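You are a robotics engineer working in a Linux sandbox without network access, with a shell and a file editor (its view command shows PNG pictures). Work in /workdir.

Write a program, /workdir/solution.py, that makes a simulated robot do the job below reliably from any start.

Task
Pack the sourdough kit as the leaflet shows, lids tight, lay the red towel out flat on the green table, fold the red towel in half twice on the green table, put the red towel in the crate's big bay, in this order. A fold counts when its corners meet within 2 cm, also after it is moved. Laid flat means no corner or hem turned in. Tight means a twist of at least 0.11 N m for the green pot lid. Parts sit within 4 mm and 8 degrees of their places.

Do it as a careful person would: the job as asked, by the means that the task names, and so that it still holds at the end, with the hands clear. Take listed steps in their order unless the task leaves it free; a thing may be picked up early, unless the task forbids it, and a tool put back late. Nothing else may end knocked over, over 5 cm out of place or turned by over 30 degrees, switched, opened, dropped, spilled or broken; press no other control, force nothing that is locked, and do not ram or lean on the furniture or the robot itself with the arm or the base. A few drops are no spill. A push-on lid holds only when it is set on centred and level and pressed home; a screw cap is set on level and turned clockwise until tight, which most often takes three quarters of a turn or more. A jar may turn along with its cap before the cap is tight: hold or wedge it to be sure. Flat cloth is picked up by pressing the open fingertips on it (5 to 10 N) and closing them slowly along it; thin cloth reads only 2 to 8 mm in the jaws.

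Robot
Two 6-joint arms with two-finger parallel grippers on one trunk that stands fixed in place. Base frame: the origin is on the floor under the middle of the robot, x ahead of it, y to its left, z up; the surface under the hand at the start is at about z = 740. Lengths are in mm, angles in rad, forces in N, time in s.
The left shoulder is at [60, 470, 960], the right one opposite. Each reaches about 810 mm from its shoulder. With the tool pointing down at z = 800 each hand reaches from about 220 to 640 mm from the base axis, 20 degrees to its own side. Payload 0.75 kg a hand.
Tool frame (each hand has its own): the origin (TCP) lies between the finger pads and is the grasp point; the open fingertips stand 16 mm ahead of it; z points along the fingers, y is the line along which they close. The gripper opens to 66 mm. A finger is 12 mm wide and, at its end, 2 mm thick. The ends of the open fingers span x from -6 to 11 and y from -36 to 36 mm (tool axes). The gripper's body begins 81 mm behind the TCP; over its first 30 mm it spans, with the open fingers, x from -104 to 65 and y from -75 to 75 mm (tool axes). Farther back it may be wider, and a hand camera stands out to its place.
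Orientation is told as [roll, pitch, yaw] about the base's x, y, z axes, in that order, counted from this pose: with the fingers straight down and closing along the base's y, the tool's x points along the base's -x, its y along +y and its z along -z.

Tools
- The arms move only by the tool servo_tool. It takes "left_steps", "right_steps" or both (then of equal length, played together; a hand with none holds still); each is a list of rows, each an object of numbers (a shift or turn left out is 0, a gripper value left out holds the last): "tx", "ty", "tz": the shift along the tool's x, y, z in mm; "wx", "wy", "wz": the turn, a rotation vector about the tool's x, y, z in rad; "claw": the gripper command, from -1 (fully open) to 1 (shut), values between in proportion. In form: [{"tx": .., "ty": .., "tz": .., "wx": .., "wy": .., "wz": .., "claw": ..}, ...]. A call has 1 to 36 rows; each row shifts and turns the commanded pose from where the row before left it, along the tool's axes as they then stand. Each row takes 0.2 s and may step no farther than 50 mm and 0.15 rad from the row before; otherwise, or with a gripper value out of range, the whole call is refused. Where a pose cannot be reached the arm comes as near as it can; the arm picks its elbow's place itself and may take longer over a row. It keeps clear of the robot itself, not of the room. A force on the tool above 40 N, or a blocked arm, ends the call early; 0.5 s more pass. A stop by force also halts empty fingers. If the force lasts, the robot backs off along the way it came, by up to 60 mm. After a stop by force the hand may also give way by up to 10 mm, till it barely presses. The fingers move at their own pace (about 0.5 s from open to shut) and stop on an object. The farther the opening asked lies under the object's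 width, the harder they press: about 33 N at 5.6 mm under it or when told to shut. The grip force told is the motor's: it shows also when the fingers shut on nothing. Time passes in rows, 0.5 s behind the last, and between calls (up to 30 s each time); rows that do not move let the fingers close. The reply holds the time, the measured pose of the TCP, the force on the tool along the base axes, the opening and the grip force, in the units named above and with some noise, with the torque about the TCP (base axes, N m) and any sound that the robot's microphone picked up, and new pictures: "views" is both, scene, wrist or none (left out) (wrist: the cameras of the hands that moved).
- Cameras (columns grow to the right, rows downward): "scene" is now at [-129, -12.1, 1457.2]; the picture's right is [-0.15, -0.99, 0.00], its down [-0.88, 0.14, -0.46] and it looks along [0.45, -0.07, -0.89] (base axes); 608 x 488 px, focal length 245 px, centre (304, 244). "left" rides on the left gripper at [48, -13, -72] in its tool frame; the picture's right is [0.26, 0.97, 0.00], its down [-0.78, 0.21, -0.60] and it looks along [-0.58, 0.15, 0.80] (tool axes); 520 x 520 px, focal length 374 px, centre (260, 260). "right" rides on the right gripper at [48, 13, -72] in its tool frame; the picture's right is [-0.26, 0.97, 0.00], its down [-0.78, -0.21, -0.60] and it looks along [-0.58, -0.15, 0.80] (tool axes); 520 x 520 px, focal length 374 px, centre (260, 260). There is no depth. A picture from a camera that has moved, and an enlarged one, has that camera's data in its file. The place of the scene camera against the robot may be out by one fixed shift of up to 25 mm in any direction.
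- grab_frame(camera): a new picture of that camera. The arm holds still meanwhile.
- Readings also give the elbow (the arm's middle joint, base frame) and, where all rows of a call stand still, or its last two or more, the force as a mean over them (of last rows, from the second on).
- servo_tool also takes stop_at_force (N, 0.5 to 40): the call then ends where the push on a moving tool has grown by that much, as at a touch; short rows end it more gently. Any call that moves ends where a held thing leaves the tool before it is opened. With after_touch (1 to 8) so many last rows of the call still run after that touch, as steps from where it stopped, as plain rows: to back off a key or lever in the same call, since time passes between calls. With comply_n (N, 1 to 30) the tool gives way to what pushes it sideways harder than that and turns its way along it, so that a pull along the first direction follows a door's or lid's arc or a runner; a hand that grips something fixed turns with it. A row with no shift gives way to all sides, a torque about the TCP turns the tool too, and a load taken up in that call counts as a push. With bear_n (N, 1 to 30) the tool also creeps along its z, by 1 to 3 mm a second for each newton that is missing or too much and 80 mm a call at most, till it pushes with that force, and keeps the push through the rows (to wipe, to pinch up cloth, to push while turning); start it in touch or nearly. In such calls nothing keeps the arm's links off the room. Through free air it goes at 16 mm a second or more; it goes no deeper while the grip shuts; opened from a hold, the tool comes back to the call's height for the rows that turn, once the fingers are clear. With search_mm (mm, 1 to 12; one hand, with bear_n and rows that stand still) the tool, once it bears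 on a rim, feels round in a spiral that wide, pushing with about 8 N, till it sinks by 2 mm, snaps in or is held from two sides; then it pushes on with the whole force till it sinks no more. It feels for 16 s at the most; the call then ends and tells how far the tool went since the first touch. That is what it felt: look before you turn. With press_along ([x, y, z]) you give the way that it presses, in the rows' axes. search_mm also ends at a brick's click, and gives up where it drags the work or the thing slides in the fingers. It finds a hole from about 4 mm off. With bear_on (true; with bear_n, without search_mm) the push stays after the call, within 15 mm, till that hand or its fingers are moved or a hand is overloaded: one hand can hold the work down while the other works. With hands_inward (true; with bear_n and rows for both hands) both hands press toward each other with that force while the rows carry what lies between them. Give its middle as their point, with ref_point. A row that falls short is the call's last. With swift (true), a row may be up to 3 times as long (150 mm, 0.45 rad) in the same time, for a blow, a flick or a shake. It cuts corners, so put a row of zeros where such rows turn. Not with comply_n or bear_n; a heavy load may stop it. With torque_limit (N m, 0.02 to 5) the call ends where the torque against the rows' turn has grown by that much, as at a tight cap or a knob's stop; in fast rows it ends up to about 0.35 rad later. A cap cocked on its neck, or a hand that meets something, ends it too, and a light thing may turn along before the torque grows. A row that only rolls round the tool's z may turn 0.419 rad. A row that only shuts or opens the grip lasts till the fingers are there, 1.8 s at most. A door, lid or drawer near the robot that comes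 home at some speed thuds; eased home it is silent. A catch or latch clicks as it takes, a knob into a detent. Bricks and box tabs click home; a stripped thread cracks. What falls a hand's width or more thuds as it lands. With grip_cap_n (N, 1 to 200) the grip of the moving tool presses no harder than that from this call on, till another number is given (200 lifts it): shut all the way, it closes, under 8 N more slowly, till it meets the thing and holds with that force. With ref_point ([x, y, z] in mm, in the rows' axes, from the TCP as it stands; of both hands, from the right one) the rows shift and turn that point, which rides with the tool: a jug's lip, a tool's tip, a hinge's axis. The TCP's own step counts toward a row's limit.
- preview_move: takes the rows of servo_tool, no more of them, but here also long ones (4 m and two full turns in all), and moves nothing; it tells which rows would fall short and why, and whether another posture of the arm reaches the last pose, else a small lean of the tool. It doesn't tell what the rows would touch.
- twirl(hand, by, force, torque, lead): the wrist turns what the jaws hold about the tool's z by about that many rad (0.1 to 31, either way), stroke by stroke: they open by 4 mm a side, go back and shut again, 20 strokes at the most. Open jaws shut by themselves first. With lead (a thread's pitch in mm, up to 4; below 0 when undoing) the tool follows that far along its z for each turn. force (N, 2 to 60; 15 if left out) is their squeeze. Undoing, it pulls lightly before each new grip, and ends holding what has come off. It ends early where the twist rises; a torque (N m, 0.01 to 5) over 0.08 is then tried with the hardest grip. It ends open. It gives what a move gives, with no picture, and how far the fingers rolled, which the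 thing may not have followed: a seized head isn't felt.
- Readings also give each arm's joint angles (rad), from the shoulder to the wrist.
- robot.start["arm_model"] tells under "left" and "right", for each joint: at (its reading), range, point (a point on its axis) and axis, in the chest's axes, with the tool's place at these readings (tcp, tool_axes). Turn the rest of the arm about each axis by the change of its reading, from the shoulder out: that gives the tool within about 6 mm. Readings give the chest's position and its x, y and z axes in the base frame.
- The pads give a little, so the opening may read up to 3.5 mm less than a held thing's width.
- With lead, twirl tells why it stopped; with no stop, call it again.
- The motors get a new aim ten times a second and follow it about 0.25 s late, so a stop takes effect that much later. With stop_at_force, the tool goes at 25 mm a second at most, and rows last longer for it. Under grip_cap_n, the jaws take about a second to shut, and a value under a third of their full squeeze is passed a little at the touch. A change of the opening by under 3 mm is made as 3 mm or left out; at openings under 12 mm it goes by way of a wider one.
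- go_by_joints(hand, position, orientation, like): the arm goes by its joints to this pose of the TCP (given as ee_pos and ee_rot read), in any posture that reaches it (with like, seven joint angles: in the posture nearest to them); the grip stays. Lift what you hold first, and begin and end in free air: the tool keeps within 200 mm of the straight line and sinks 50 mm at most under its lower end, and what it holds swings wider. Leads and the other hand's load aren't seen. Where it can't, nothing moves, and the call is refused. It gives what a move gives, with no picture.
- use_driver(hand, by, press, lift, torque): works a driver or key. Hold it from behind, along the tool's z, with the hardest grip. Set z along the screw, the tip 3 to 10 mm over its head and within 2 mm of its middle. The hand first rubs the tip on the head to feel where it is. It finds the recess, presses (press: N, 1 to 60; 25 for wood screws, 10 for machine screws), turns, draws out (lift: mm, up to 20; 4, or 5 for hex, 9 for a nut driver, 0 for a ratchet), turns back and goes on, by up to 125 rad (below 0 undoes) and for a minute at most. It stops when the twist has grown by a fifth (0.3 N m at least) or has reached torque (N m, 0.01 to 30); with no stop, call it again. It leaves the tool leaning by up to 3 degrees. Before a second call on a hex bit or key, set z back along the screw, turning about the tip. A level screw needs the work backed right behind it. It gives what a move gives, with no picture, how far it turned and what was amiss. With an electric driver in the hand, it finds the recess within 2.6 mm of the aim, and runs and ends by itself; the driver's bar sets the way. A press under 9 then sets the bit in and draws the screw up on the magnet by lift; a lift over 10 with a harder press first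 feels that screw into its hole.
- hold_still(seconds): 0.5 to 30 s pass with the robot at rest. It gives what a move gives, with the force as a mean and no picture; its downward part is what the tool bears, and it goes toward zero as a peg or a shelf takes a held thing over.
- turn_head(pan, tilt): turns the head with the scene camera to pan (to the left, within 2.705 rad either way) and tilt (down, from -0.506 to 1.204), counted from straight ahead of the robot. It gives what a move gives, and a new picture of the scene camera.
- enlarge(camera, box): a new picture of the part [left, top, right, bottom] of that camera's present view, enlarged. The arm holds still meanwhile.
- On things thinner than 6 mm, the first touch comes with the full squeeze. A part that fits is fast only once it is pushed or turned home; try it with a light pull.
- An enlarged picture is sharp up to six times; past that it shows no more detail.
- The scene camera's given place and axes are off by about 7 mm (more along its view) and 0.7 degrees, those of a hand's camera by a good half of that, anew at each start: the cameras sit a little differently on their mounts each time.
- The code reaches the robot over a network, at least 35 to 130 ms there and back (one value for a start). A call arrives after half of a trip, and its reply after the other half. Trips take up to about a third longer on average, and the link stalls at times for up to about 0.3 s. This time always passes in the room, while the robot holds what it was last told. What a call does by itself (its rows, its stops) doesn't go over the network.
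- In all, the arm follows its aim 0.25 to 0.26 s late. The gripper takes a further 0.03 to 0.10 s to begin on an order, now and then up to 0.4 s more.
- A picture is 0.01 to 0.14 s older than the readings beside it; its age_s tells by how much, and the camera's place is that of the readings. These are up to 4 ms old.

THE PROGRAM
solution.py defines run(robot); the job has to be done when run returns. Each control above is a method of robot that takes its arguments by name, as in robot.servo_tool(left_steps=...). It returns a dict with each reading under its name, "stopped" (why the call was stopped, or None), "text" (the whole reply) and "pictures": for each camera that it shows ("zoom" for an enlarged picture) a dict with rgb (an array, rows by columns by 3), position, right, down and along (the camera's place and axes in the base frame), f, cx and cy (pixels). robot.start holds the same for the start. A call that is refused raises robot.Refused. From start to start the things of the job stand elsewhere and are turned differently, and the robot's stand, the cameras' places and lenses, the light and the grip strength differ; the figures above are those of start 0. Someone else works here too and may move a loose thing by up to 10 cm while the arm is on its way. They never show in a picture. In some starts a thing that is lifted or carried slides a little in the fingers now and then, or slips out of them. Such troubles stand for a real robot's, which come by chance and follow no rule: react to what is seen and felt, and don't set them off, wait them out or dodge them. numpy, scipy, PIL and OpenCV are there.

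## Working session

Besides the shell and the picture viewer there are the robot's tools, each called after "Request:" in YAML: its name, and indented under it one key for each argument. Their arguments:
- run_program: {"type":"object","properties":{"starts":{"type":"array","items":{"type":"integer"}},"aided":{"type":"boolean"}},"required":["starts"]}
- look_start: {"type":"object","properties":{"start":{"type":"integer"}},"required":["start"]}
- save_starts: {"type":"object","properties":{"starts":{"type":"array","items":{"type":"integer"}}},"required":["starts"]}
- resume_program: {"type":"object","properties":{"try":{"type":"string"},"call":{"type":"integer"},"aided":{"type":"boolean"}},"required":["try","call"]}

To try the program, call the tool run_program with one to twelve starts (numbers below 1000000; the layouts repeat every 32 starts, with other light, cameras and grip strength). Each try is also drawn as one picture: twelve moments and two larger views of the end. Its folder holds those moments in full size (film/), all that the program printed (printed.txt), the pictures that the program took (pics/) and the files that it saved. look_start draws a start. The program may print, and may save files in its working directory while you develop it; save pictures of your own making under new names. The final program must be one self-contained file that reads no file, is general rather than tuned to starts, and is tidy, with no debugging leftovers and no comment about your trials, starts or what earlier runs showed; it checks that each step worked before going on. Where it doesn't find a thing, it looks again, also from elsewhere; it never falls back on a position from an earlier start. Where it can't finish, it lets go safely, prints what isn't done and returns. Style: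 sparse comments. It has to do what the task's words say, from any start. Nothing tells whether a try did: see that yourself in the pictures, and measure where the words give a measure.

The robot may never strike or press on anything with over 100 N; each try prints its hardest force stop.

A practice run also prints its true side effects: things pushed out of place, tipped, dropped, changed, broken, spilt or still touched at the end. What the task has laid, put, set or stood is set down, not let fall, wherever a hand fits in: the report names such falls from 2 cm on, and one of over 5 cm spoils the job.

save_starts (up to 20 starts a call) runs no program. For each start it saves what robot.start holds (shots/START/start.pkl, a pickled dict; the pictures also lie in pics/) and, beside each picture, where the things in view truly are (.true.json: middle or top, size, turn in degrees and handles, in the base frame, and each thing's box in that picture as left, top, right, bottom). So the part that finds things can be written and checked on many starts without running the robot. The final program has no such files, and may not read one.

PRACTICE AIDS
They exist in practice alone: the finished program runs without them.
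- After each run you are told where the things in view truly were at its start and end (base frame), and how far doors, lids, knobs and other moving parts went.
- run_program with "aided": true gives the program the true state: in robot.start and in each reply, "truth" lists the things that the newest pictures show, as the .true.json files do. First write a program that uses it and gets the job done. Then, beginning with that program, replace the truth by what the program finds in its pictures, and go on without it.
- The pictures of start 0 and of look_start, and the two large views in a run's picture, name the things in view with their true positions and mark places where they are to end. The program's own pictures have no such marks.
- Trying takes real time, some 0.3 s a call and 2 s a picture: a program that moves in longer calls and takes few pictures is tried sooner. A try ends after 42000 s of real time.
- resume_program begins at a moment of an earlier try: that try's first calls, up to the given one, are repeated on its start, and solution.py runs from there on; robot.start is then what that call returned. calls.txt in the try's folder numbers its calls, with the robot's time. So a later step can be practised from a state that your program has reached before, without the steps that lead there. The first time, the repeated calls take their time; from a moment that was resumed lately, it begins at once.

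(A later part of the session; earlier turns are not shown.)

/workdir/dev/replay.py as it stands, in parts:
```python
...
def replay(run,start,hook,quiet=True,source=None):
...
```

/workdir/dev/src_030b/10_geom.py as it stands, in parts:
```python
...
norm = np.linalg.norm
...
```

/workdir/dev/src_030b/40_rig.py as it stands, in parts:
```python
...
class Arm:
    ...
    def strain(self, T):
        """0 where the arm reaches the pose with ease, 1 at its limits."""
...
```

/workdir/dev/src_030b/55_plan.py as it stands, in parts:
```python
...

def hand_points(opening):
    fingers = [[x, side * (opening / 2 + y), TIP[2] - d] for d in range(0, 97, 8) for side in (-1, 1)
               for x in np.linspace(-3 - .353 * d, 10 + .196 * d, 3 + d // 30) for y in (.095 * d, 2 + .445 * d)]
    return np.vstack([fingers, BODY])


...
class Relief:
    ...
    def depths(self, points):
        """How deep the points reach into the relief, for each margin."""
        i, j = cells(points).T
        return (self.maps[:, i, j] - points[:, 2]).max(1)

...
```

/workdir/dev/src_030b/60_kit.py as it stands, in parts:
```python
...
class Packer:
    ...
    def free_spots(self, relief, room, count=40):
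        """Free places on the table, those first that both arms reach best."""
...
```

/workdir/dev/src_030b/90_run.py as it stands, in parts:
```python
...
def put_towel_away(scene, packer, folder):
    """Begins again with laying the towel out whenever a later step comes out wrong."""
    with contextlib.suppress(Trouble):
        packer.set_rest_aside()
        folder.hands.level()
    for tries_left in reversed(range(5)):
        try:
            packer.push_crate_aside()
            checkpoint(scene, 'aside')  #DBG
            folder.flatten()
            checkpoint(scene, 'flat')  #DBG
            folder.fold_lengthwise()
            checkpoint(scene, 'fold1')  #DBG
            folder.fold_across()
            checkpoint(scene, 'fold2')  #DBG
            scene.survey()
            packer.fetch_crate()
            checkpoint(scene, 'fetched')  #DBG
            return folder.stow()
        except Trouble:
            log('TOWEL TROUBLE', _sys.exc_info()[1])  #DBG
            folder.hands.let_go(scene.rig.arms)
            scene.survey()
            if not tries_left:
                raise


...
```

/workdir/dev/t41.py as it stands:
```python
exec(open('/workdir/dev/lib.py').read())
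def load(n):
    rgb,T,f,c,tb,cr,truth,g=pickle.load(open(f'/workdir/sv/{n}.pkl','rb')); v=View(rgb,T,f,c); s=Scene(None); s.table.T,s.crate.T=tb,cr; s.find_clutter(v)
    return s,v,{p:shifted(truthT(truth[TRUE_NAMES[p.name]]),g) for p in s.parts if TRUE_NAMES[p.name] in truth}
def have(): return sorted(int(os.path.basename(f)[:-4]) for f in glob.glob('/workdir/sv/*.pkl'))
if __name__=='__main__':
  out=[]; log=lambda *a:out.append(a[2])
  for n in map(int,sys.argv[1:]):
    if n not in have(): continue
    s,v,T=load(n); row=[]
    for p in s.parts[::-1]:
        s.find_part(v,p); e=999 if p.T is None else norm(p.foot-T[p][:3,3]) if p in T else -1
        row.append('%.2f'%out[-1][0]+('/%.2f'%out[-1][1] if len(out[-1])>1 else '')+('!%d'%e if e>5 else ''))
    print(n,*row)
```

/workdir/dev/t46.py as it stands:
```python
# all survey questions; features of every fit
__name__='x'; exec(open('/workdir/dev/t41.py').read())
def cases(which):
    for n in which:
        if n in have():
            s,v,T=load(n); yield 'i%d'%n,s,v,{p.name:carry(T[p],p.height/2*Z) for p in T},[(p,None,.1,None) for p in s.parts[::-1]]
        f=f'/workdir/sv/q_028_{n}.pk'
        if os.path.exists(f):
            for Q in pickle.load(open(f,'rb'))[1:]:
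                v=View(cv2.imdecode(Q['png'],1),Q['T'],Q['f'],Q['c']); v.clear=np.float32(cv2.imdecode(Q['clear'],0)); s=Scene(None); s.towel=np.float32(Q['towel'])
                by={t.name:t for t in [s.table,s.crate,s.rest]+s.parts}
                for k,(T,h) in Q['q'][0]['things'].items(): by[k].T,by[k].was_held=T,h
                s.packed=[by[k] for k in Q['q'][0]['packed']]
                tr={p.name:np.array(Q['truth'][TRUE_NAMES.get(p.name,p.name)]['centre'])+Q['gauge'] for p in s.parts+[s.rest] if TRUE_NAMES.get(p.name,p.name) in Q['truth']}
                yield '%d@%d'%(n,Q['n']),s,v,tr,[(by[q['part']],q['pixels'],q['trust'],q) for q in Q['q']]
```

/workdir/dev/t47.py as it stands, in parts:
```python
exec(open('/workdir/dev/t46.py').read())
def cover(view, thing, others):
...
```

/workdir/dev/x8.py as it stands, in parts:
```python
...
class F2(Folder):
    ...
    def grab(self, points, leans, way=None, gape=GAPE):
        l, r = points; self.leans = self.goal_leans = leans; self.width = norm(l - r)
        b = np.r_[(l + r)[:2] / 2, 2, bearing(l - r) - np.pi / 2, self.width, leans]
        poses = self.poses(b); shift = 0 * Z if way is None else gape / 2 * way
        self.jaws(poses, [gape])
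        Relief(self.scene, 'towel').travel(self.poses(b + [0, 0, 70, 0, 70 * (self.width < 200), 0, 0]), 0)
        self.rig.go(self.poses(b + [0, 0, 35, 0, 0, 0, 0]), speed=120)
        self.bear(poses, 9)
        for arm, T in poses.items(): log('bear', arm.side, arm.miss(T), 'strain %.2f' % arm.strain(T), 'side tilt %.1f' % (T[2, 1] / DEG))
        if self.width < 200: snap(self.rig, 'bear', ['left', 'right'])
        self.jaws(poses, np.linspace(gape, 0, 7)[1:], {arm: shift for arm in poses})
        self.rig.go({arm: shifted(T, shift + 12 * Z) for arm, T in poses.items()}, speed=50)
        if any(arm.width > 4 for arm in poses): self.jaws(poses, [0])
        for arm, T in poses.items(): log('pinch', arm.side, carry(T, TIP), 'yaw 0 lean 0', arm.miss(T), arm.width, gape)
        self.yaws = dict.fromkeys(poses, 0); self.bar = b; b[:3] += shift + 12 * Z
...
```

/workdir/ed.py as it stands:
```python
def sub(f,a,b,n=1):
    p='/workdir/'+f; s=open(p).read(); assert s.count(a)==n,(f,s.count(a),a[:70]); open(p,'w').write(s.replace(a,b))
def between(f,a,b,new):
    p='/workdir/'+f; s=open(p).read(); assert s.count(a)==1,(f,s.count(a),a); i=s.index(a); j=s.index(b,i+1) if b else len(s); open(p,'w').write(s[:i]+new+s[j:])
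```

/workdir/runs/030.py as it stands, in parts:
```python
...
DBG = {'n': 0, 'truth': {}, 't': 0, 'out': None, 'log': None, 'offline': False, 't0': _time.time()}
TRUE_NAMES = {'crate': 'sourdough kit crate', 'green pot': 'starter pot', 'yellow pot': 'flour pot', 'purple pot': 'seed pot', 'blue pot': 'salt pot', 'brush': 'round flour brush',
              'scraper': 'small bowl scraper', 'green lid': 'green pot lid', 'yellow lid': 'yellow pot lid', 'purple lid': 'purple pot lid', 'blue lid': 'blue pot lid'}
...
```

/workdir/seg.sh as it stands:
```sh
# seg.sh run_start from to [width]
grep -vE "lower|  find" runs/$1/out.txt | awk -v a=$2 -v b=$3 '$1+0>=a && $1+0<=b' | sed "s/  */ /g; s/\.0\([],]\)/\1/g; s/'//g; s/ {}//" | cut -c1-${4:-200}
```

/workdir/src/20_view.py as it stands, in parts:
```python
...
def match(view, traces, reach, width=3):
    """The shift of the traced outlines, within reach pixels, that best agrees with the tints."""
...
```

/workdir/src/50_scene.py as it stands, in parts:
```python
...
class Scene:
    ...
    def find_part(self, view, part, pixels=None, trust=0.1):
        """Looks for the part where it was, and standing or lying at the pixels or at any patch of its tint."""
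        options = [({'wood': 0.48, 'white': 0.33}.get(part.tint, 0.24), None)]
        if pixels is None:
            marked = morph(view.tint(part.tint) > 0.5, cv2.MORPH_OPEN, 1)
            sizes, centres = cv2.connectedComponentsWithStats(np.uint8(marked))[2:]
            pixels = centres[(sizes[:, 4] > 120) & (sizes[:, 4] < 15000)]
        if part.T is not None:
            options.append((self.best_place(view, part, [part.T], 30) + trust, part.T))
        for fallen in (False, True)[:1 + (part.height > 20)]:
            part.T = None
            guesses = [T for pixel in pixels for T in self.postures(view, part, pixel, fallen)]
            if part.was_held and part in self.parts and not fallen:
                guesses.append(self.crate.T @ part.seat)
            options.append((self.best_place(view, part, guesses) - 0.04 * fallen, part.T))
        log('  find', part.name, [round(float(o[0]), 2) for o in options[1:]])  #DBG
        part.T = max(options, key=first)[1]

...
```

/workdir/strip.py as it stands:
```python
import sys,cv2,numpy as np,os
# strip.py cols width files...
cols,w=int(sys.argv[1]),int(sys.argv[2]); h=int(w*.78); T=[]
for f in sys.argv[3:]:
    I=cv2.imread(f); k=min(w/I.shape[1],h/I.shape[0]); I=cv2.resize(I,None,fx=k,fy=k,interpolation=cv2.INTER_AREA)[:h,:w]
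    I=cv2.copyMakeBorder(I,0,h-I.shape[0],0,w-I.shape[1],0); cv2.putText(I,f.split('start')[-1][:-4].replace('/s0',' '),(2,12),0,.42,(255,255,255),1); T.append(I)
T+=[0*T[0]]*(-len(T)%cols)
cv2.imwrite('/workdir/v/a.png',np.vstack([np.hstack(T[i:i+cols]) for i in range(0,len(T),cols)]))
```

```bash
cd /workdir/dev && cat > t49.py <<'E'
exec(open('/workdir/dev/t46.py').read())
out=[]; log=lambda *a:out.append(a[2]); E=collections.defaultdict(list)
for TAG,s,v,TR,qs in cases(list(map(int,sys.argv[1:]))):
    if TAG.startswith('13@') and int(TAG[3:])>160 or TAG.startswith('20@') and int(TAG[3:])>160: continue
    order=s.pots+s.lids+[s.brush,s.scraper,s.rest]
    for p,pix,trust,q in sorted(qs,key=lambda q:order.index(q[0])):
        s.find_part(v,p,pix,trust)
        if p.name not in TR: continue
        e=999 if p.T is None else norm(p.middle-TR[p.name]); E[p.name.split()[-1],v.f>600].append(e)
        if e>6 and (v.f>600 or pix is not None or e<999): print(TAG,p.name,'scene' if v.f>600 else 'hand',int(e),out[-1])
for k,e in E.items(): print(k,len(e),np.percentile(e,(50,90)))
E
export OMP_NUM_THREADS=1; time (python3 t49.py 0 1 2 3 4 5 8 10 14 15 19 22 24 25 > /tmp/a0.txt 2>&1 & python3 t49.py 11 13 20 31 >/tmp/a1.txt 2>&1; wait); cat /tmp/a0.txt /tmp/a1.txt
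```

```text
i2 purple pot scene 8 [0.64, 0.67]
5@63 scraper scene 999 [0.32, 0.28]
5@66 scraper hand 11 [0.36, 0.11, -0.01]
5@69 scraper hand 12 [0.43, 0.32, -0.01]
5@72 scraper hand 12 [0.41, 0.31, -0.01]
5@131 scraper scene 21 [0.84, 0.49, 0.26]
5@154 brush hand 999 [0.11, 0.01, -0.02]
i15 scraper scene 8 [0.54, 0.32]
('pot', True) 120 [2.03 3.2 ]
('lid', True) 159 [1.12 1.83]
('brush', True) 23 [2.07 2.48]
('scraper', True) 19 [ 1.86 11.05]
('scraper', False) 5 [11.87 12.3 ]
('rest', True) 27 [1.24 1.51]
('brush', False) 6 [  2.02 500.72]
('pot', False) 18 [1.96 2.71]
('lid', False) 15 [1.01 1.73]
11@168 brush scene 999 [0.35, 0.16, 0.35]
11@171 green pot hand 999 [0.1, 0.0, -0.04]
11@601 green lid scene 7 [0.91, 0.8]
20@135 brush scene 999 [0.15, -0.04]
31@72 scraper scene 12 [0.64, 0.29, 0.06]
31@440 green lid scene 32 [0.4, 0.35]
31@445 green lid hand 50 [0.32]
31@448 green lid hand 8 [0.32]
31@457 green lid hand 6 [0.37]
31@460 green lid hand 6 [0.37, 0.26]
('pot', True) 90 [1.95 2.51]
('lid', True) 152 [1.   1.68]
('brush', True) 16 [  1.65 500.91]
('scraper', True) 12 [1.07 2.4 ]
('scraper', False) 5 [1.28 1.61]
('rest', True) 33 [0.67 1.11]
('brush', False) 15 [999. 999.]
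('pot', False) 18 [1.02 1.81]
('lid', False) 34 [  1.26 999.  ]
real	1m52.209s
user	3m31.853s
sys	0m1.492s
```

```bash
cd /workdir && bash seg.sh 028_start5 55 80 220 | grep -v "lower\|find [gypb]" | head -30; ls runs/028_start5 | grep -E "d00(6|7)" ; python3 strip.py 3 420 runs/028_start5/d0066_*.jpg runs/028_start5/d0069_*.jpg runs/028_start5/d0072_*.jpg
```

```text
56 71s TROUBLE the scraper slipped out of the fingers
63 75s TRUE scraper [326, 17, 780] tilt 90 yaw -150.0 est-true [ 18.1 -7.3 -10. ] tilt 0.0 yaw -60.0
63 75s TRUE crate [529, -446, 758] tilt 0 yaw -91.0 est-true [ 1.3 -1.1 0. ] tilt 0.0 yaw -90.9
66 86s sight right [ 1.7 1.1 -0.3 -0.1 0.1 -0. ] chi 4.9 held 0.00 {scraper rest: 0.8, scraper: 0.8, blue pot: 0.6, green lid: 0.8, yellow lid: 0.8, blue lid: 0.9, table: 0.6}
69 89s sight right [-0.4 -0.2 0.3 -0.1 0.1 -0. ] chi 1.5 held 0.00 {scraper rest: 0.8, scraper: 0.7, blue pot: 0.4, green lid: 0.5, yellow lid: 0.8, purple lid: 0.5, blue lid: 0.9, table: 0.5}
72 92s sight right [-0.1 0. 0.2 -0. 0.1 0. ] chi 1.3 held 0.00 {scraper rest: 0.8, scraper: 0.7, blue pot: 0.3, green lid: 0.7, yellow lid: 0.8, purple lid: 0.6, blue lid: 0.9, table: 0.4}
72 92s TRUE scraper [326, 17, 780] tilt 90 yaw -150.0 est-true [ -2.1 6. -10. ] tilt 0.0 yaw -60.6
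77 96s taking scraper [-1.9 -0.6 -2.4]
79 98s took scraper 3.0
d0063_survey.jpg
d0066_right.jpg
d0069_right.jpg
d0072_right.jpg
```

View /workdir/v/a.png

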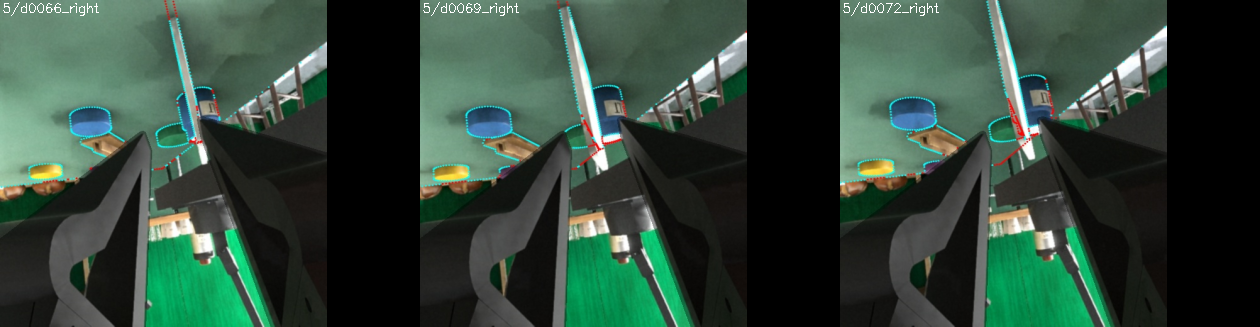

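```bash
cd /workdir && python3 - <<'E'
from ed import *
sub('src/50_scene.py',"- 0.04 * fallen, part.T))","- fallen * (0.04 if part.was_held else 0.15), part.T))")
E
for d in runs/01[0-9]_start* runs/028_start*; do grep -A1 "inserted green lid" $d/out.txt 2>/dev/null | grep -v "^--" | paste - - | sed -E 's/^([0-9]+) [0-9]+s inserted green lid/\1/; s/\t.*SEAT green lid//; s/yaw.* z/z/; s/crate.*F/F/' | head -4 | sed "s|^|${d#runs/} |"; done | cut -c1-120 | tail -60
```

```text
013_start0 223 0 4.7 [ 0.5 -0.1  4.8] tilt 1 z [801.0, 816.0] F [0.9, 0.5, 13.7]
013_start6 149 0 3.6 [-0.7  0.2  4.8] tilt 0 z [801.0, 816.0] F [-2.5, -1.8, 17.4]
014_start0 439 0 4.7 [ 0.4 -0.3  5.8] tilt 1 z [801.0, 817.0] F [1.9, 0.7, 11.4]
014_start10 427 0 4.6 [-0.7  0.2  5.8] tilt 1 z [800.0, 817.0] F [1.9, 0.7, 13.4]
014_start15 485 0 5.3 [0.8 0.7 5.8] tilt 1 z [800.0, 817.0] F [-1.5, -0.5, 6.6]
014_start22 410 0 7.3 [0.3 1.1 7.8] tilt 7 z [800.0, 822.0] F [1.3, -0.5, 9.3]
014_start22 419 1 17.2 [-0.1  0.6 16.8] tilt 1 z [812.0, 828.0] F [5.2, 1.1, -0.5]
014_start22 431 2 8.6 [ 0.9 -0.5  8.8] tilt 2 z [803.0, 821.0] F [1.4, 0.8, 9.3]
014_start22 439 3 19.7 [ 0.9  1.5 19.8] tilt 1 z [815.0, 831.0] F [3.0, -0.2, 0.8]
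014_start25 469 0 4.5 [ 0.3 -0.5  5.8] tilt 1 z [801.0, 817.0] F [-5.6, -0.4, 12.0]
014_start8 420 0 4.5 [ 0.3 -0.1  5.8] tilt 1 z [800.0, 817.0] F [1.7, 0.7, 11.8]
028_start0 554 0 4.7 [-1.4 -0.2  4.8] tilt 1 z [801.0, 816.0] F [-7.9, -1.9, 11.4]
028_start11 525 0 8.6 [0.2 0.4 8.8] tilt 2 z [803.0, 821.0] F [-2.7, -2.4, 4.1]
028_start11 535 1 15.6 [ 0.  -0.  14.8] tilt 1 z [811.0, 826.0] F [-4.3, -3.4, 0.0]
028_start11 545 2 9.0 [ 0.9 -0.9  8.8] tilt 2 z [804.0, 821.0] F [-3.6, -3.2, 9.1]
028_start11 560 3 7.3 [0.1 2.5 8.8] tilt 6 z [801.0, 823.0] F [3.7, 2.8, 11.6]
028_start31 391 0 7.0 [-0.   1.3  6.8] tilt 7 z [798.0, 822.0] F [-8.1, -1.1, 8.8]
028_start31 398 1 18.4 [ 0.1  0.4 18.8] tilt 1 z [813.0, 830.0] F [3.6, 1.0, -0.4]
028_start31 408 2 10.9 [ 0.9 -0.6 10.8] tilt 4 z [804.0, 824.0] F [-5.1, -0.9, 9.6]
028_start31 414 3 19.8 [-0.1  3.3 19.8] tilt 1 z [815.0, 831.0] F [6.0, 0.0, 0.3]
028_start5 438 0 4.3 [ 0.6 -0.9  4.8] tilt 0 z [801.0, 816.0] F [-0.3, -2.1, 20.0]
```

```bash
cd /workdir && bash seg.sh 028_start11 515 600 150 | grep -v "find \|sight\|TRUE" | cut -d' ' -f1,3- | head -75; grep -h "starter pot" runs/028_start11/printed.txt | head -3 | cut -c1-300
```

```text
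516 hold green lid 0.81 [ 1.5 0.2 0.1 -1.1 -1.8 -0. ]
525 inserted green lid 0 8.6
525 SEAT green lid [0.2 0.4 8.8] tilt 2 yaw -110.0 z [803, 821] crate [431, -299] -180.0 F [-2.7, -2.4, 4.1]
527 hold green lid 0.83 [ 0.2 -0. -0.7 0.4 1.7 -0. ]
535 inserted green lid 1 15.6
535 SEAT green lid [ 0. -0. 14.8] tilt 1 yaw -34.0 z [811, 826] crate [431, -299] -180.0 F [-4.3, -3.4, 0]
537 hold green lid 0.87 [-0. -0.1 0.1 1.8 1.6 0. ]
545 inserted green lid 2 9.0
545 SEAT green lid [ 0.9 -0.9 8.8] tilt 2 yaw -65.0 z [804, 821] crate [431, -299] -180.0 F [-3.6, -3.2, 9.1]
547 hold green lid 0.86 [-0.1 0.2 0.7 -2.4 -3.5 0. ]
560 inserted green lid 3 7.3
560 SEAT green lid [0.1 2.5 8.8] tilt 6 yaw -109.0 z [801, 823] crate [431, -299] -180.0 F [3.7, 2.8, 11.6]
562 hold green lid 0.88 [ 1. -0.2 -0.8 1.2 6.4 0. ]
572 inserted green lid 4 15.2
572 SEAT green lid [ 0.7 1.1 14.8] tilt 1 yaw -34.0 z [810, 826] crate [431, -299] -180.0 F [-1.5, 0.1, 1.5]
574 hold green lid 0.81 [-0.2 -0.1 0.9 0.5 -2.3 -0. ]
585 inserted green lid 5 8.2
585 SEAT green lid [2.6 0.7 9.8] tilt 3 yaw -93.0 z [803, 822] crate [431, -299] -180.0 F [5.2, 4.7, 10]
585 TROUBLE the green lid does not go into its seat
587 hold green lid 0.87 [ 0.6 -0.1 -0.8 -0.7 3.7 -0. ]
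590 put green lid [2.9 0.9 5.2]
```

```bash
cd /workdir && awk '$1>=527 && $1<=535 || $1>=562 && $1<=572' runs/028_start11/out.txt | grep lower | cut -d' ' -f1,3- | tr -s ' '; awk '$1>=393 && $1<=398 || $1>=410 && $1<=414' runs/028_start31/out.txt | grep lower | cut -d' ' -f1,3- | tr -s ' '; grep -h "inserted" runs/01[4-9]_start*/out.txt runs/028_start*/out.txt | awk '{k=$4" "$5; if($4=="brush"){k=$4;a=$5;l=$6}else{a=$6;l=$7}; if(a==0) s[k]=s[k]" "l; else s[k]=s[k]"/"l} END{for(k in s)print k,s[k]}'
```

```text
529 lower [-0.1 0.6 24.4] 1.0
530 lower [ 0.4 0.5 23.2] 2.6
531 lower [ 1.1 -0. 21.5] 3.5
532 lower [-0.7 -1.4 16.9] 1.4
533 lower [-0.8 -1.4 16.8] 2.3
534 lower [-0.2 -0.9 17.5] 3.8
535 lower [ 0.2 -0.7 17.6] 6.4
564 lower [ 0.5 1.3 25.6] 3.0
565 lower [-0.3 0.3 22.6] 2.5
566 lower [ 0.8 0.2 21.7] 4.2
567 lower [ 0.5 0. 20.3] 5.2
568 lower [-0.6 -0.9 17.2] 4.3
569 lower [-0.6 -0.9 17.2] 4.9
570 lower [-0.6 -0.9 17.2] 5.3
571 lower [-0.5 0. 16.9] 5.4
572 lower [ 1.4 1.3 17.2] 8.0
395 lower [ 0.7 1.6 24.1] 2.3
396 lower [ 0.7 0.9 23. ] 3.8
397 lower [ 1.4 1.2 22.2] 5.5
398 lower [ 0.8 0.4 20.4] 5.9
412 lower [ 0.1 1.4 23. ] 2.2
413 lower [-0.1 1.2 22. ] 3.9
414 lower [ 0.8 1.4 21.8] 6.1
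blue lid  21.0/1.0 1.2 1.3 1.1 8.5/1.1 1.3 0.8 2.0 -0.2 -0.3
green lid  4.7 4.6 5.3 7.3/17.2/8.6/19.7/4.8 4.5 4.5 4.7 8.6/15.6/9.0/7.3/15.2/8.2 4.5 7.0/18.4/10.9/19.8/9.0/21.7 -2.3 3.8 7.6/6.8 9.5/5.4 4.3
blue pot  0.8 23.1/-0.5 -0.7 -1.4 -0.8 -0.5 -1.4 2.1 -1.1 -1.3
purple lid  1.0 17.0/1.7 1.4 9.4/19.4/1.0 1.3 1.0 0.9 1.3 0.9 -1.5
green pot  0.3 -0.5 -0.4 -0.6 -0.9 -0.3 -0.5 -0.5 26.7/-0.3 -0.9
yellow lid  1.4 1.5 1.1 8.5/21.7/0.7 0.8 1.1 0.4 1.4 1.3 -2.1
purple pot  -1.3 -0.4 -1.4 -0.9 21.2/-1.0 0.5 18.3/17.1/16.5/15.7/17.8/15.9 -1.3 0.2 -0.4 -1.3
brush  0.7 0.3 0.9 -0.7 -0.7 -0.8 -0.1 -0.5 -0.1 17.1/0.5 2.5 -2.2
yellow pot  0.1 -0.2 -0.5 0.1 -0.6 2.2 -0.8 0.0 -0.7 -0.3
```

```bash
cd /workdir/dev && cat replay.py | head -40; cat > t58.py <<'E'
import sys,pickle,cv2,numpy as np
from replay import *
run=sys.argv[1]
for start in map(int,sys.argv[2:]):
    def hook(G):
        S=G['Scene']; fc=S.follow_crate
        def f2(s):
            a=s.rig.right
            if a.load in s.lids and sys._getframe(1).f_code.co_name=='sight':
                p=s.pots[s.lids.index(a.load)]; t=G['DBG']['truth']; c=t['sourdough kit crate']; C=G['standing'](c['centre'],G['bearing'](s.crate.T[:3,0]))
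                print(start,G['DBG']['n'],p.name,'seen',np.round((G['carry'](p.T,p.height*G['Z'])-(s.crate.T@p.seat)[:3,3])[:2],1),'true',np.round((t[G['TRUE_NAMES'][p.name]]['centre']-(C@p.seat)[:3,3])[:2],1),file=sys.stderr)
            fc(s)
        S.follow_crate=f2
        def stop(*a,**k): raise End
        G['checkpoint']=stop
    replay(run,start,hook)
E
export OMP_NUM_THREADS=1; time (timeout 400 python3 t58.py 028 11 > /dev/null 2>/tmp/a0.txt & timeout 400 python3 t58.py 028 31 >/dev/null 2>/tmp/a1.txt; wait); cat /tmp/a0.txt /tmp/a1.txt
```

```text
import sys,json,pickle,glob,cv2,numpy as np,os
def stream(f):
    f=open(f,'rb')
    while True:
        try: yield pickle.load(f)
        except Exception: return
class End(BaseException): pass
class Replay:
    class Refused(Exception): pass
    def __init__(s,d,start):
        s.d=d; s.log=stream(d+'/log.pkl'); s.n=0; s.pics=[f for f in sorted(glob.glob(d+'/pics/*.png'),key=lambda f:int(os.path.basename(f).split('_')[0])) if '/000_' not in f]
        p=d+'/start.pkl'
        s.start=pickle.load(open(p if os.path.exists(p) else f'/workdir/shots/{start}/start.pkl','rb'))
    def __getattr__(s,name):
        def call(**k):
            try: nm,kk,r,_=next(s.log)
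            except StopIteration: raise End
            s.n+=1
            if nm!=name: print('diverged at',s.n,nm,name); raise End
            r['pictures']={}
            for f in [s.pics.pop(0)] if name in ('grab_frame','enlarge','turn_head') else []:
                j=json.load(open(f[:-4]+'.json')); j['rgb']=cv2.imread(f)[:,:,::-1].copy()
                s.last=f; r['pictures'][f[:-4].split('_')[-1]]=j
            return r
        return call
def replay(run,start,hook,quiet=True,source=None):
    G={'__name__':'sol'}
    src=source or f'/workdir/runs/{run}.py'
    exec(compile(open(src).read(),src,'exec'),G)
    G['DBG']['offline']=True
    if quiet: G['log']=lambda *a:None
    hook(G)
    try: G['run'](Replay(f'/workdir/runs/{run}_start{start}',start))
    except End: pass
    return G
11 516 green pot seen [-0.4 -0.5] true [-1.8  0.4]
11 527 green pot seen [ 0.1 -0.4] true [-1. -0.]
11 537 green pot seen [-0.3  0.2] true [-1.1  0.1]
11 547 green pot seen [-0.9  0. ] true [-1.9  0.5]
11 562 green pot seen [1.1 0.2] true [-0.3  0.1]
11 574 green pot seen [0.2 0.5] true [ 0.6 -0.3]
11 587 green pot seen [-0.  0.] true [ 0.5 -0.3]
11 616 green pot seen [ 0.5 -0.3] true [ 0.8 -0.4]
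11 723 yellow pot seen [1.2 0.5] true [1.6 0. ]
11 779 purple pot seen [-0.1 -9.3] true [0.4 0.2]
11 787 purple pot seen [-0.2 -3.8] true [-0. -0.]
11 795 purple pot seen [ 0.2 -3.4] true [-0.2 -0.1]
11 803 purple pot seen [  0.2 -15.2] true [0.3 0.1]
11 811 purple pot seen [0. 0.] true [-0.9 -0.4]
11 838 purple pot seen [0.2 0.7] true [1.3 0.6]
11 895 blue pot seen [-1.7  0.9] true [-0.4  1.5]
31 381 green pot seen [-0.9  0.2] true [-2.   1.3]
31 393 green pot seen [-0. -0.] true [-0.9  0.4]
31 400 green pot seen [-0.7  0.1] true [-2.1  1.4]
31 410 green pot seen [-0.8  0.4] true [-2.1  1.3]
31 416 green pot seen [-0.6  0.3] true [-2.   1.3]
31 427 green pot seen [0.1 0.2] true [-1.2  0.6]
31 469 green pot seen [-1.2  0.6] true [-1.8  1.1]
31 646 green pot seen [-0.4 -1. ] true [-0.3 -0.5]
31 782 green pot seen [0.8 1.5] true [0.5 1.7]
31 793 green pot seen [0.4 0.2] true [0.7 0.5]
31 873 green pot seen [-1.3  0.1] true [-1.4 -0.3]
31 884 green pot seen [-0.1 -0. ] true [-1.3 -0.5]
31 991 yellow pot seen [ 0.8 -0.5] true [-0.5 -0.6]
31 1029 purple pot seen [ 0.4 -1.3] true [-1.5 -0.7]
31 1064 blue pot seen [0.3 0. ] true [-1.1  0.5]
real	1m30.508s
user	2m19.573s
sys	0m2.669s
```

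```bash
cd /workdir && bash seg.sh 028_start31 425 660 170 | grep -v "find \|sight\|lower\|SEAT\|crate\|hold green" | cut -d' ' -f1,3- | head -48
```

```text
425 inserted green lid 4 9.0
427 TRUE green lid [567, -386, 835] tilt 3 yaw 72.0 est-true [ 0.9 -0.7 -0.2] tilt 3.1 yaw -88.6
431 inserted green lid 5 21.7
431 TROUBLE the green lid does not go into its seat
457 hop green lid [ 589.2 -388. 796. ] right lean 0 to None cost 0
460 TRUE green lid [577, -382, 809] tilt 26 yaw 70.0 est-true [-3.1 -1.2 -5.8] tilt 0.0 yaw 167.0
464 taking green lid [-0.1 0.3 0.6]
466 took green lid 52.6
469 TRUE green lid [575, -381, 848] tilt 26 yaw 69.0 est-true [-5. -0.8 -9.6] tilt 0.5 yaw 167.1
479 inserted green lid 0 -2.3
481 turn 0.53 [-0.3 -0.8 -1.9] 0.27 [(48, 789, 23), (175, 745, 0)]
482 turn 0.94 [-0.2 -3.9 -2.8] 0.25 [(27, 787, 26), (168, 745, 0)]
483 turn 1.37 [-1.3 -6.1 -3.7] 0.35 [(4, 786, 27), (157, 745, 0)]
484 turn 1.79 [ -3.3 -14.9 -3.9] 0.33 [(-20, 786, 27), (155, 745, 0)]
485 turn 2.20 [ -8.7 -22.5 -4.3] 0.66 [(-44, 786, 27), (155, 745, 0)]
486 turn 2.62 [ -7.4 -20.8 -3.8] 0.58 [(-68, 787, 27), (154, 745, 0)]
498 regrasp [0.3 1.3 5.8]
501 turn -2.14 [-1. -0.8 -0.1] 0.11 [(-2, 763, 180), (157, 745, 0)]
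502 turn -1.72 [-1.6 -1. -0.2] 0.09 [(-2, 763, 180), (157, 745, 0)]
503 turn -1.30 [-2. -1. -0.2] 0.13 [(-2, 763, 180), (157, 745, 0)]
504 turn -0.88 [-1.9 -1.2 -0.1] 0.17 [(-2, 763, 180), (157, 745, 0)]
505 turn -0.46 [-1.3 -2. -0. ] 0.14 [(-2, 763, 180), (157, 745, 1)]
506 turn -0.04 [-0.6 -3.3 0.3] 0.12 [(-2, 763, 180), (156, 745, 0)]
507 turn 0.38 [-0.9 -4.9 0.1] 0.13 [(-2, 763, 180), (155, 745, 0)]
508 turn 0.80 [-1.7 -6.4 -0.1] 0.13 [(-2, 763, 180), (155, 745, 0)]
509 turn 1.22 [-3.8 -7.7 0.1] 0.2 [(-2, 763, 180), (155, 745, 0)]
510 turn 1.64 [-5.4 -8.3 0. ] 0.26 [(-2, 763, 180), (155, 745, 0)]
511 turn 2.06 [-5.7 -7.4 0.1] 0.23 [(-2, 763, 180), (156, 745, 0)]
512 turn 2.48 [-6.2 -5.2 -0.1] 0.18 [(-2, 763, 180), (156, 745, 0)]
524 regrasp [2. 1.1 5.5]
527 turn -2.18 [-0.5 -0.4 0.1] 0.18 [(-2, 763, 180), (156, 745, 0)]
528 turn -1.76 [-0.8 -0.5 0.3] 0.18 [(-2, 763, 180), (156, 745, 0)]
529 turn -1.33 [-0.7 -0.4 0.3] 0.07 [(-2, 763, 180), (156, 745, 0)]
530 turn -0.92 [-0.3 -0.6 0.3] 0.18 [(-2, 763, 180), (156, 745, 0)]
531 turn -0.50 [-0. -0.9 0.2] 0.14 [(-2, 763, 180), (156, 745, 0)]
532 turn -0.08 [ 0.6 -1.8 0.3] 0.16 [(-2, 763, 180), (155, 745, 0)]
533 turn 0.34 [ 0.2 -2.8 0.2] 0.19 [(-2, 763, 180), (155, 745, 0)]
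534 turn 0.76 [-0.1 -4.1 0.2] 0.21 [(-2, 763, 180), (155, 745, 0)]
535 turn 1.18 [-1.8 -5.7 0. ] 0.22 [(-2, 763, 180), (155, 745, 0)]
536 turn 1.59 [-3.6 -6.3 0.2] 0.24 [(-2, 763, 180), (155, 745, 0)]
537 turn 2.02 [-5.4 -5.2 0.2] 0.25 [(-2, 763, 180), (155, 745, 0)]
538 turn 2.44 [-5.8 -2.9 0.1] 0.2 [(-2, 763, 180), (156, 745, 0)]
550 regrasp [2.1 1.7 5.3]
553 turn -2.17 [-0.8 -0.6 0.3] 0.17 [(-2, 763, 180), (157, 745, 0)]
554 turn -1.74 [-1.1 -0.7 0.3] 0.13 [(-2, 763, 180), (157, 745, 0)]
555 turn -1.32 [-1.4 -0.6 0.3] 0.15 [(-2, 763, 180), (157, 745, 0)]
556 turn -0.90 [-1.3 -0.6 0.2] 0.15 [(-2, 763, 180), (157, 745, 0)]
557 turn -0.48 [-1.3 -0.6 0.3] 0.15 [(-2, 763, 180), (157, 745, 0)]
```

```bash
cd /workdir && bash seg.sh 028_start31 431 441 200 | grep -v "find [ypb]\|lower" | cut -d' ' -f1,3- | head; grep -E "TROUBLE|DONE|PACKED|hop green lid" runs/028_start31/out.txt | awk '$1>557' | cut -c1-120; python3 strip.py 3 520 runs/028_start31/d0427_right.jpg runs/028_start31/d0460_right.jpg runs/028_start31/d0469_hold.jpg
```

```text
431 inserted green lid 5 21.7
431 SEAT green lid [ 1.8 0.6 21.8] tilt 1 yaw 73.0 z [817, 833] crate [456, -521] 167.0 F [5.9, 0.5, 0.2]
431 TROUBLE the green lid does not go into its seat
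440 TRUE crate [456, -521, 758] tilt 0 yaw 167.0 est-true [ 0.2 -1.3 0. ] tilt 0.0 yaw 167.0
605 760s TROUBLE the green lid does not come tight
629 807s hop green lid [ 549.9 -407.5  763. ] right lean 0 to None cost 34
763 966s DONE green lid
770 970s UNPACKED green lid
770 970s hop green lid [ 491.4 -221.8  740. ] right lean 0 to None cost 12
854 1069s DONE green lid
861 1073s UNPACKED green lid
861 1073s hop green lid [ 598.2 -295.7  740. ] right lean 0 to None cost 1
952 1180s DONE green lid
1009 1249s DONE yellow lid
1045 1292s DONE purple lid
1079 1332s DONE blue lid
1086 1335s PACKED ['scraper', 'brush', 'green pot', 'yellow pot', 'purple pot', 'blue pot', 'green lid', 'yellow lid', '
```

View /workdir/v/a.png

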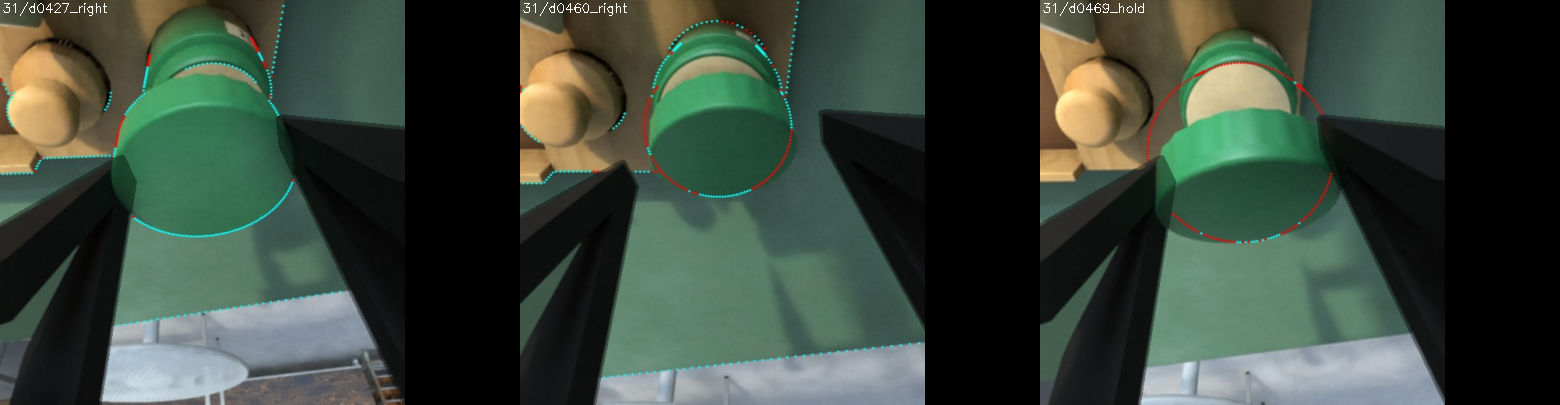

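```bash
cd /workdir/dev && cat > t59.py <<'E'
import sys,pickle,cv2,numpy as np,traceback
from replay import *
run,start=sys.argv[1],int(sys.argv[2])
def hook(G):
    P=G['Packer']; pd=P.put_down
    def f2(s,arm,spot):
        try: pd(s,arm,spot)
        except Exception:
            print(G['DBG']['n'],traceback.format_exc()[-200:],spot,arm.hold,file=sys.stderr)
            part=arm.load; r=G['Relief'](s.scene,part); pts=G['hand_points'](61)
            for sp in [spot]+list(s.free_spots(r,part.radius+14))[:6]:
                Ts=[sp@G['pose'](R=G['spin'](k*np.pi/12*G['Z']))@G['inverse'](arm.hold) for k in range(24)]
                print(sp[:2,3],'strain %.2f'%min(max(arm.strain(T),arm.strain(G['shifted'](T,80*G['Z']))) for T in Ts),'depth %.1f'%min(r.depths(G['carry'](T,pts))[0] for T in Ts),Ts[0][2,1],file=sys.stderr)
            raise End
    P.put_down=f2
replay(run,start,hook)
E
export OMP_NUM_THREADS=1; time (timeout 400 python3 t59.py 028 11 > /dev/null 2>/tmp/a0.txt & timeout 400 python3 t59.py 028 31 >/dev/null 2>/tmp/a1.txt; wait); cat /tmp/a0.txt /tmp/a1.txt
```

```text
476 : pd(s,arm,spot)
         ~~^^^^^^^^^^^^
  File "/workdir/runs/028.py", line 1379, in put_down
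    raise Trouble(f'no room to set the {part.name} down')
sol.Trouble: no room to set the green lid down
 [[  1.   0.   0. 332.]
 [  0.   1.   0. -72.]
 [  0.   0.   1. 740.]
 [  0.   0.   0.   1.]] [[-0.2  0.9 -0.3  5.4]
 [ 1.   0.3  0.  -0. ]
 [ 0.1 -0.3 -0.9 17.4]
 [ 0.   0.   0.   1. ]]
[332. -72.] strain 0.00 depth 0.0 0.00035076626512595675
[460. 168.] strain 0.00 depth 0.0 0.00035076626512595675
[428. 184.] strain 0.00 depth 0.0 0.00035076626512595675
[ 364. -296.] strain 5.19 depth 0.0 0.00035076626512595675
[492. 168.] strain 0.00 depth 0.0 0.00035076626512595675
[ 396. -296.] strain 5.50 depth 0.0 0.00035076626512595675
[460. 200.] strain 0.00 depth 0.0 0.00035076626512595675
431 : pd(s,arm,spot)
         ~~^^^^^^^^^^^^
  File "/workdir/runs/028.py", line 1379, in put_down
    raise Trouble(f'no room to set the {part.name} down')
sol.Trouble: no room to set the green lid down
 [[  1.   0.   0. 364.]
 [  0.   1.   0.   8.]
 [  0.   0.   1. 740.]
 [  0.   0.   0.   1.]] [[-0.  -1.  -0.2  3.4]
 [-1.  -0.   0.  -0.1]
 [-0.   0.2 -1.  15.1]
 [ 0.   0.   0.   1. ]]
[364.   8.] strain 0.00 depth 2.6 0.01404639873146449
[364.   8.] strain 0.00 depth 2.6 0.01404639873146449
[396.  -8.] strain 0.00 depth 2.6 0.01404639873146449
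[364.  40.] strain 0.00 depth 2.6 0.01404639873146449
[396.  24.] strain 0.00 depth 2.6 0.01404639873146449
[332.   8.] strain 0.00 depth 2.6 0.01404639873146449
[364. -24.] strain 0.00 depth 2.6 0.01404639873146449
real	0m52.320s
user	1m19.201s
sys	0m1.140s
```

```bash
cd /workdir && grep "  hold " runs/01[4-9]_start*/out.txt runs/028_start*/out.txt | python3 -c "
import sys,re,numpy as np
R=[]
for l in sys.stdin:
    m=re.match(r'runs/(\S+)/out.txt:(\d+) \S+\s+hold (.*?) ([\d.]+) \[(.*)\]',l)
    if m: R.append((float(m[4]),m[1],m[2],m[3],np.array(m[5].split(),float)))
print(len(R),np.percentile([r[0] for r in R],(1,5,10,50)))
for r in sorted(R,key=lambda r:r[0])[:10]: print(*r)
print()
for r in sorted(R,key=lambda r:-abs(r[4][4]))[:12]: print(*r)
"
```

```text
229 [0.4356 0.636  0.73   0.88  ]
0.34 028_start31 469 green lid [ 0.9  0.  -2.6 -0.6 -8.8  0. ]
0.37 014_start10 332 blue pot [ 3.4  0.   3.4  0.7 16.3 -0.1]
0.43 014_start10 217 yellow pot [ 2.2  1.2 -3.1 -0.5  0.2  0. ]
0.45 014_start10 160 green pot [-19.8   0.7   5.9   0.  -20.7  -0. ]
0.46 014_start10 276 purple pot [ -5.5   0.8  -4.   -0.  -15.8   0. ]
0.57 014_start10 105 brush [-1.6  2.7 -3.7 -0.8 -1.8  0.1]
0.58 014_start15 108 brush [-2.1  1.   0.6 -3.4 -9.   0.9]
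0.59 028_start5 177 brush [ -4.4   0.1   5.2   0.2 -14.8  -0. ]
0.6 014_start0 124 brush [-1.6  0.1 -1.8  0.9  1.1 -0.1]
0.6 028_start0 404 purple pot [ 0.1 -0.1 -1.8  0.2 -0.4  0. ]

0.45 014_start10 160 green pot [-19.8   0.7   5.9   0.  -20.7  -0. ]
0.77 028_start0 338 purple pot [ -8.5  -2.2  11.    3.5 -19.2  -0.3]
0.37 014_start10 332 blue pot [ 3.4  0.   3.4  0.7 16.3 -0.1]
0.46 014_start10 276 purple pot [ -5.5   0.8  -4.   -0.  -15.8   0. ]
0.59 028_start5 177 brush [ -4.4   0.1   5.2   0.2 -14.8  -0. ]
0.69 028_start31 646 green lid [ -1.5  -0.6   5.4   0.9 -10.6  -0. ]
0.58 014_start15 108 brush [-2.1  1.   0.6 -3.4 -9.   0.9]
0.8 028_start31 782 green lid [-0.2 -0.4  7.4  2.2 -9.  -0.1]
0.34 028_start31 469 green lid [ 0.9  0.  -2.6 -0.6 -8.8  0. ]
0.91 014_start22 412 green lid [ 0.8  0.1 -0.2 -1.   7.5 -0. ]
0.9 014_start22 538 yellow lid [ 1.1 -0.  -0.4  0.3  6.9 -0. ]
0.84 028_start31 393 green lid [ 0.7 -0.1 -0.2  1.   6.6  0. ]
```

```bash
cd /workdir && for s in 0 5 11 13 20 31; do grep -E "  blade|corner|SEAT scraper" runs/028_start$s/out.txt | sed -E 's/ [0-9]+s +/ /; s/yaw.*//' | tr -s ' ' | sed "s/^/$s: /"; done | cut -c1-90; ls runs/028_start{0,5,11,13,20,31}/d*_blade.jpg | awk 'NR%1==0' | tr '\n' ' ' | sed 's/runs.028_start//g'
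```

```text
0: 55 blade 0.79 [-0.1 0.1 0.2 -0. -0.5 -0. ]
0: 64 blade 0.78 [-0.8 -0. -1.6 0. -0.4 -0. ]
0: 68 blade 0.78 [-2.4 -0. 1.1 -0. -0.1 -0. ]
0: 76 corner 0 0.7
0: 84 SEAT scraper [ 0.7 -0.8 0. ] tilt 0 
5: 82 blade 0.29 [-4.4 -0. 1.1 0. -0.5 0. ]
5: 91 blade 0.39 [ 3.8 0. -3.3 0. 0.3 0. ]
5: 94 blade 0.38 [-0. -0. -0. 0. -0. 0.]
5: 103 blade 0.31 [ 1.1 0. -2.4 0. -0.1 -0. ]
5: 108 blade 0.20 [ 5.9 0. 2.4 0. 0.2 -0. ]
5: 116 corner 0 0.2
5: 124 SEAT scraper [-1. 10.7 10. ] tilt 90 
11: 75 blade 0.80 [ 1.7 0. -0.6 0. -0.2 0. ]
11: 84 blade 0.79 [-1.4 -0.1 -2.1 -0. -0.3 -0. ]
11: 89 blade 0.16 [-2. -0.1 10.9 -0. 11.5 -0. ]
11: 97 corner 0 0.0
11: 106 SEAT scraper [-0.6 1. 0. ] tilt 0 
13: 58 blade 0.79 [ 0.9 -0.1 -0.4 0.1 -0.2 0.1]
13: 67 blade 0.78 [-3.2 0.1 -0.8 -0. -0.8 -0. ]
13: 71 blade 0.62 [-4.6 0. 1.3 -0. -2. -0. ]
13: 79 corner 0 -1.1
13: 87 SEAT scraper [-0. -0.4 0. ] tilt 0 
20: 55 blade 0.79 [-1.2 -0. 0.5 0. -2.7 0. ]
20: 64 blade 0.76 [-0.2 0.2 -3.4 -0.1 -0.2 -0.1]
20: 69 blade 0.00 [ 0. 0. -0. 0. -0. 0.]
20: 77 corner 0 -0.8
20: 85 SEAT scraper [ 0.6 -1.2 0. ] tilt 1 
31: 35 blade 0.78 [ 1.8 -0. 0.1 0. 0.1 0. ]
31: 44 blade 0.78 [-1.2 -0. -0.1 -0. 0.1 -0. ]
31: 49 blade 0.22 [ 2.9 -0. 5.2 -0. -0.5 0. ]
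31: 57 corner 0 0.1
31: 65 SEAT scraper [ 9.1 -1.6 9. ] tilt 18 
0/d0055_blade.jpg 0/d0064_blade.jpg 0/d0068_blade.jpg 11/d0075_blade.jpg 11/d0084_blade.jpg 11/d0089_blade.jpg 13/d0058_blade.jpg 13/d0067_blade.jpg 13/d0071_blade.jpg 20/d0055_blade.jpg 20/d0064_blade.jpg 20/d0069_blade.jpg 31/d0035_blade.jpg 31/d0044_blade.jpg 31/d0049_blade.jpg 5/d0082_blade.jpg 5/d0091_blade.jpg 5/d0094_blade.jpg 5/d0103_blade.jpg 5/d0108_blade.jpg 
```

```bash
cd /workdir && ls runs/028_start31/d004* runs/028_start11/d008*; python3 strip.py 4 390 runs/028_start31/d0044_blade.jpg runs/028_start31/d0049_blade.jpg runs/028_start11/d0089_blade.jpg runs/028_start20/d0069_blade.jpg runs/028_start31/d0048_right.jpg runs/028_start11/d0088_right.jpg runs/028_start20/d0068_right.jpg runs/028_start0/d0067_right.jpg; bash seg.sh 028_start31 44 72 150 | grep -E "TRUE scraper|lower" | cut -d' ' -f1,3-
```

```text
runs/028_start11/d0084_blade.jpg
runs/028_start11/d0088_right.jpg
runs/028_start11/d0089_blade.jpg
runs/028_start31/d0044_blade.jpg
runs/028_start31/d0048_right.jpg
runs/028_start31/d0049_blade.jpg
44 TRUE scraper [374, 4, 851] tilt 1 yaw 90.0 est-true [-0.1 -0.6 0.4] tilt 0.9 yaw 90.5
48 TRUE scraper [481, -430, 820] tilt 0 yaw -13.0 est-true [-5.3 0.1 3.1] tilt 0.2 yaw -12.7
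49 TRUE scraper [481, -430, 820] tilt 0 yaw -13.0 est-true [-5.3 0.1 3.1] tilt 0.2 yaw -12.7
72 TRUE scraper [485, -432, 784] tilt 18 yaw -13.0 est-true [-8.4 0.3 -9. ] tilt 0.0 yaw 167.1
```

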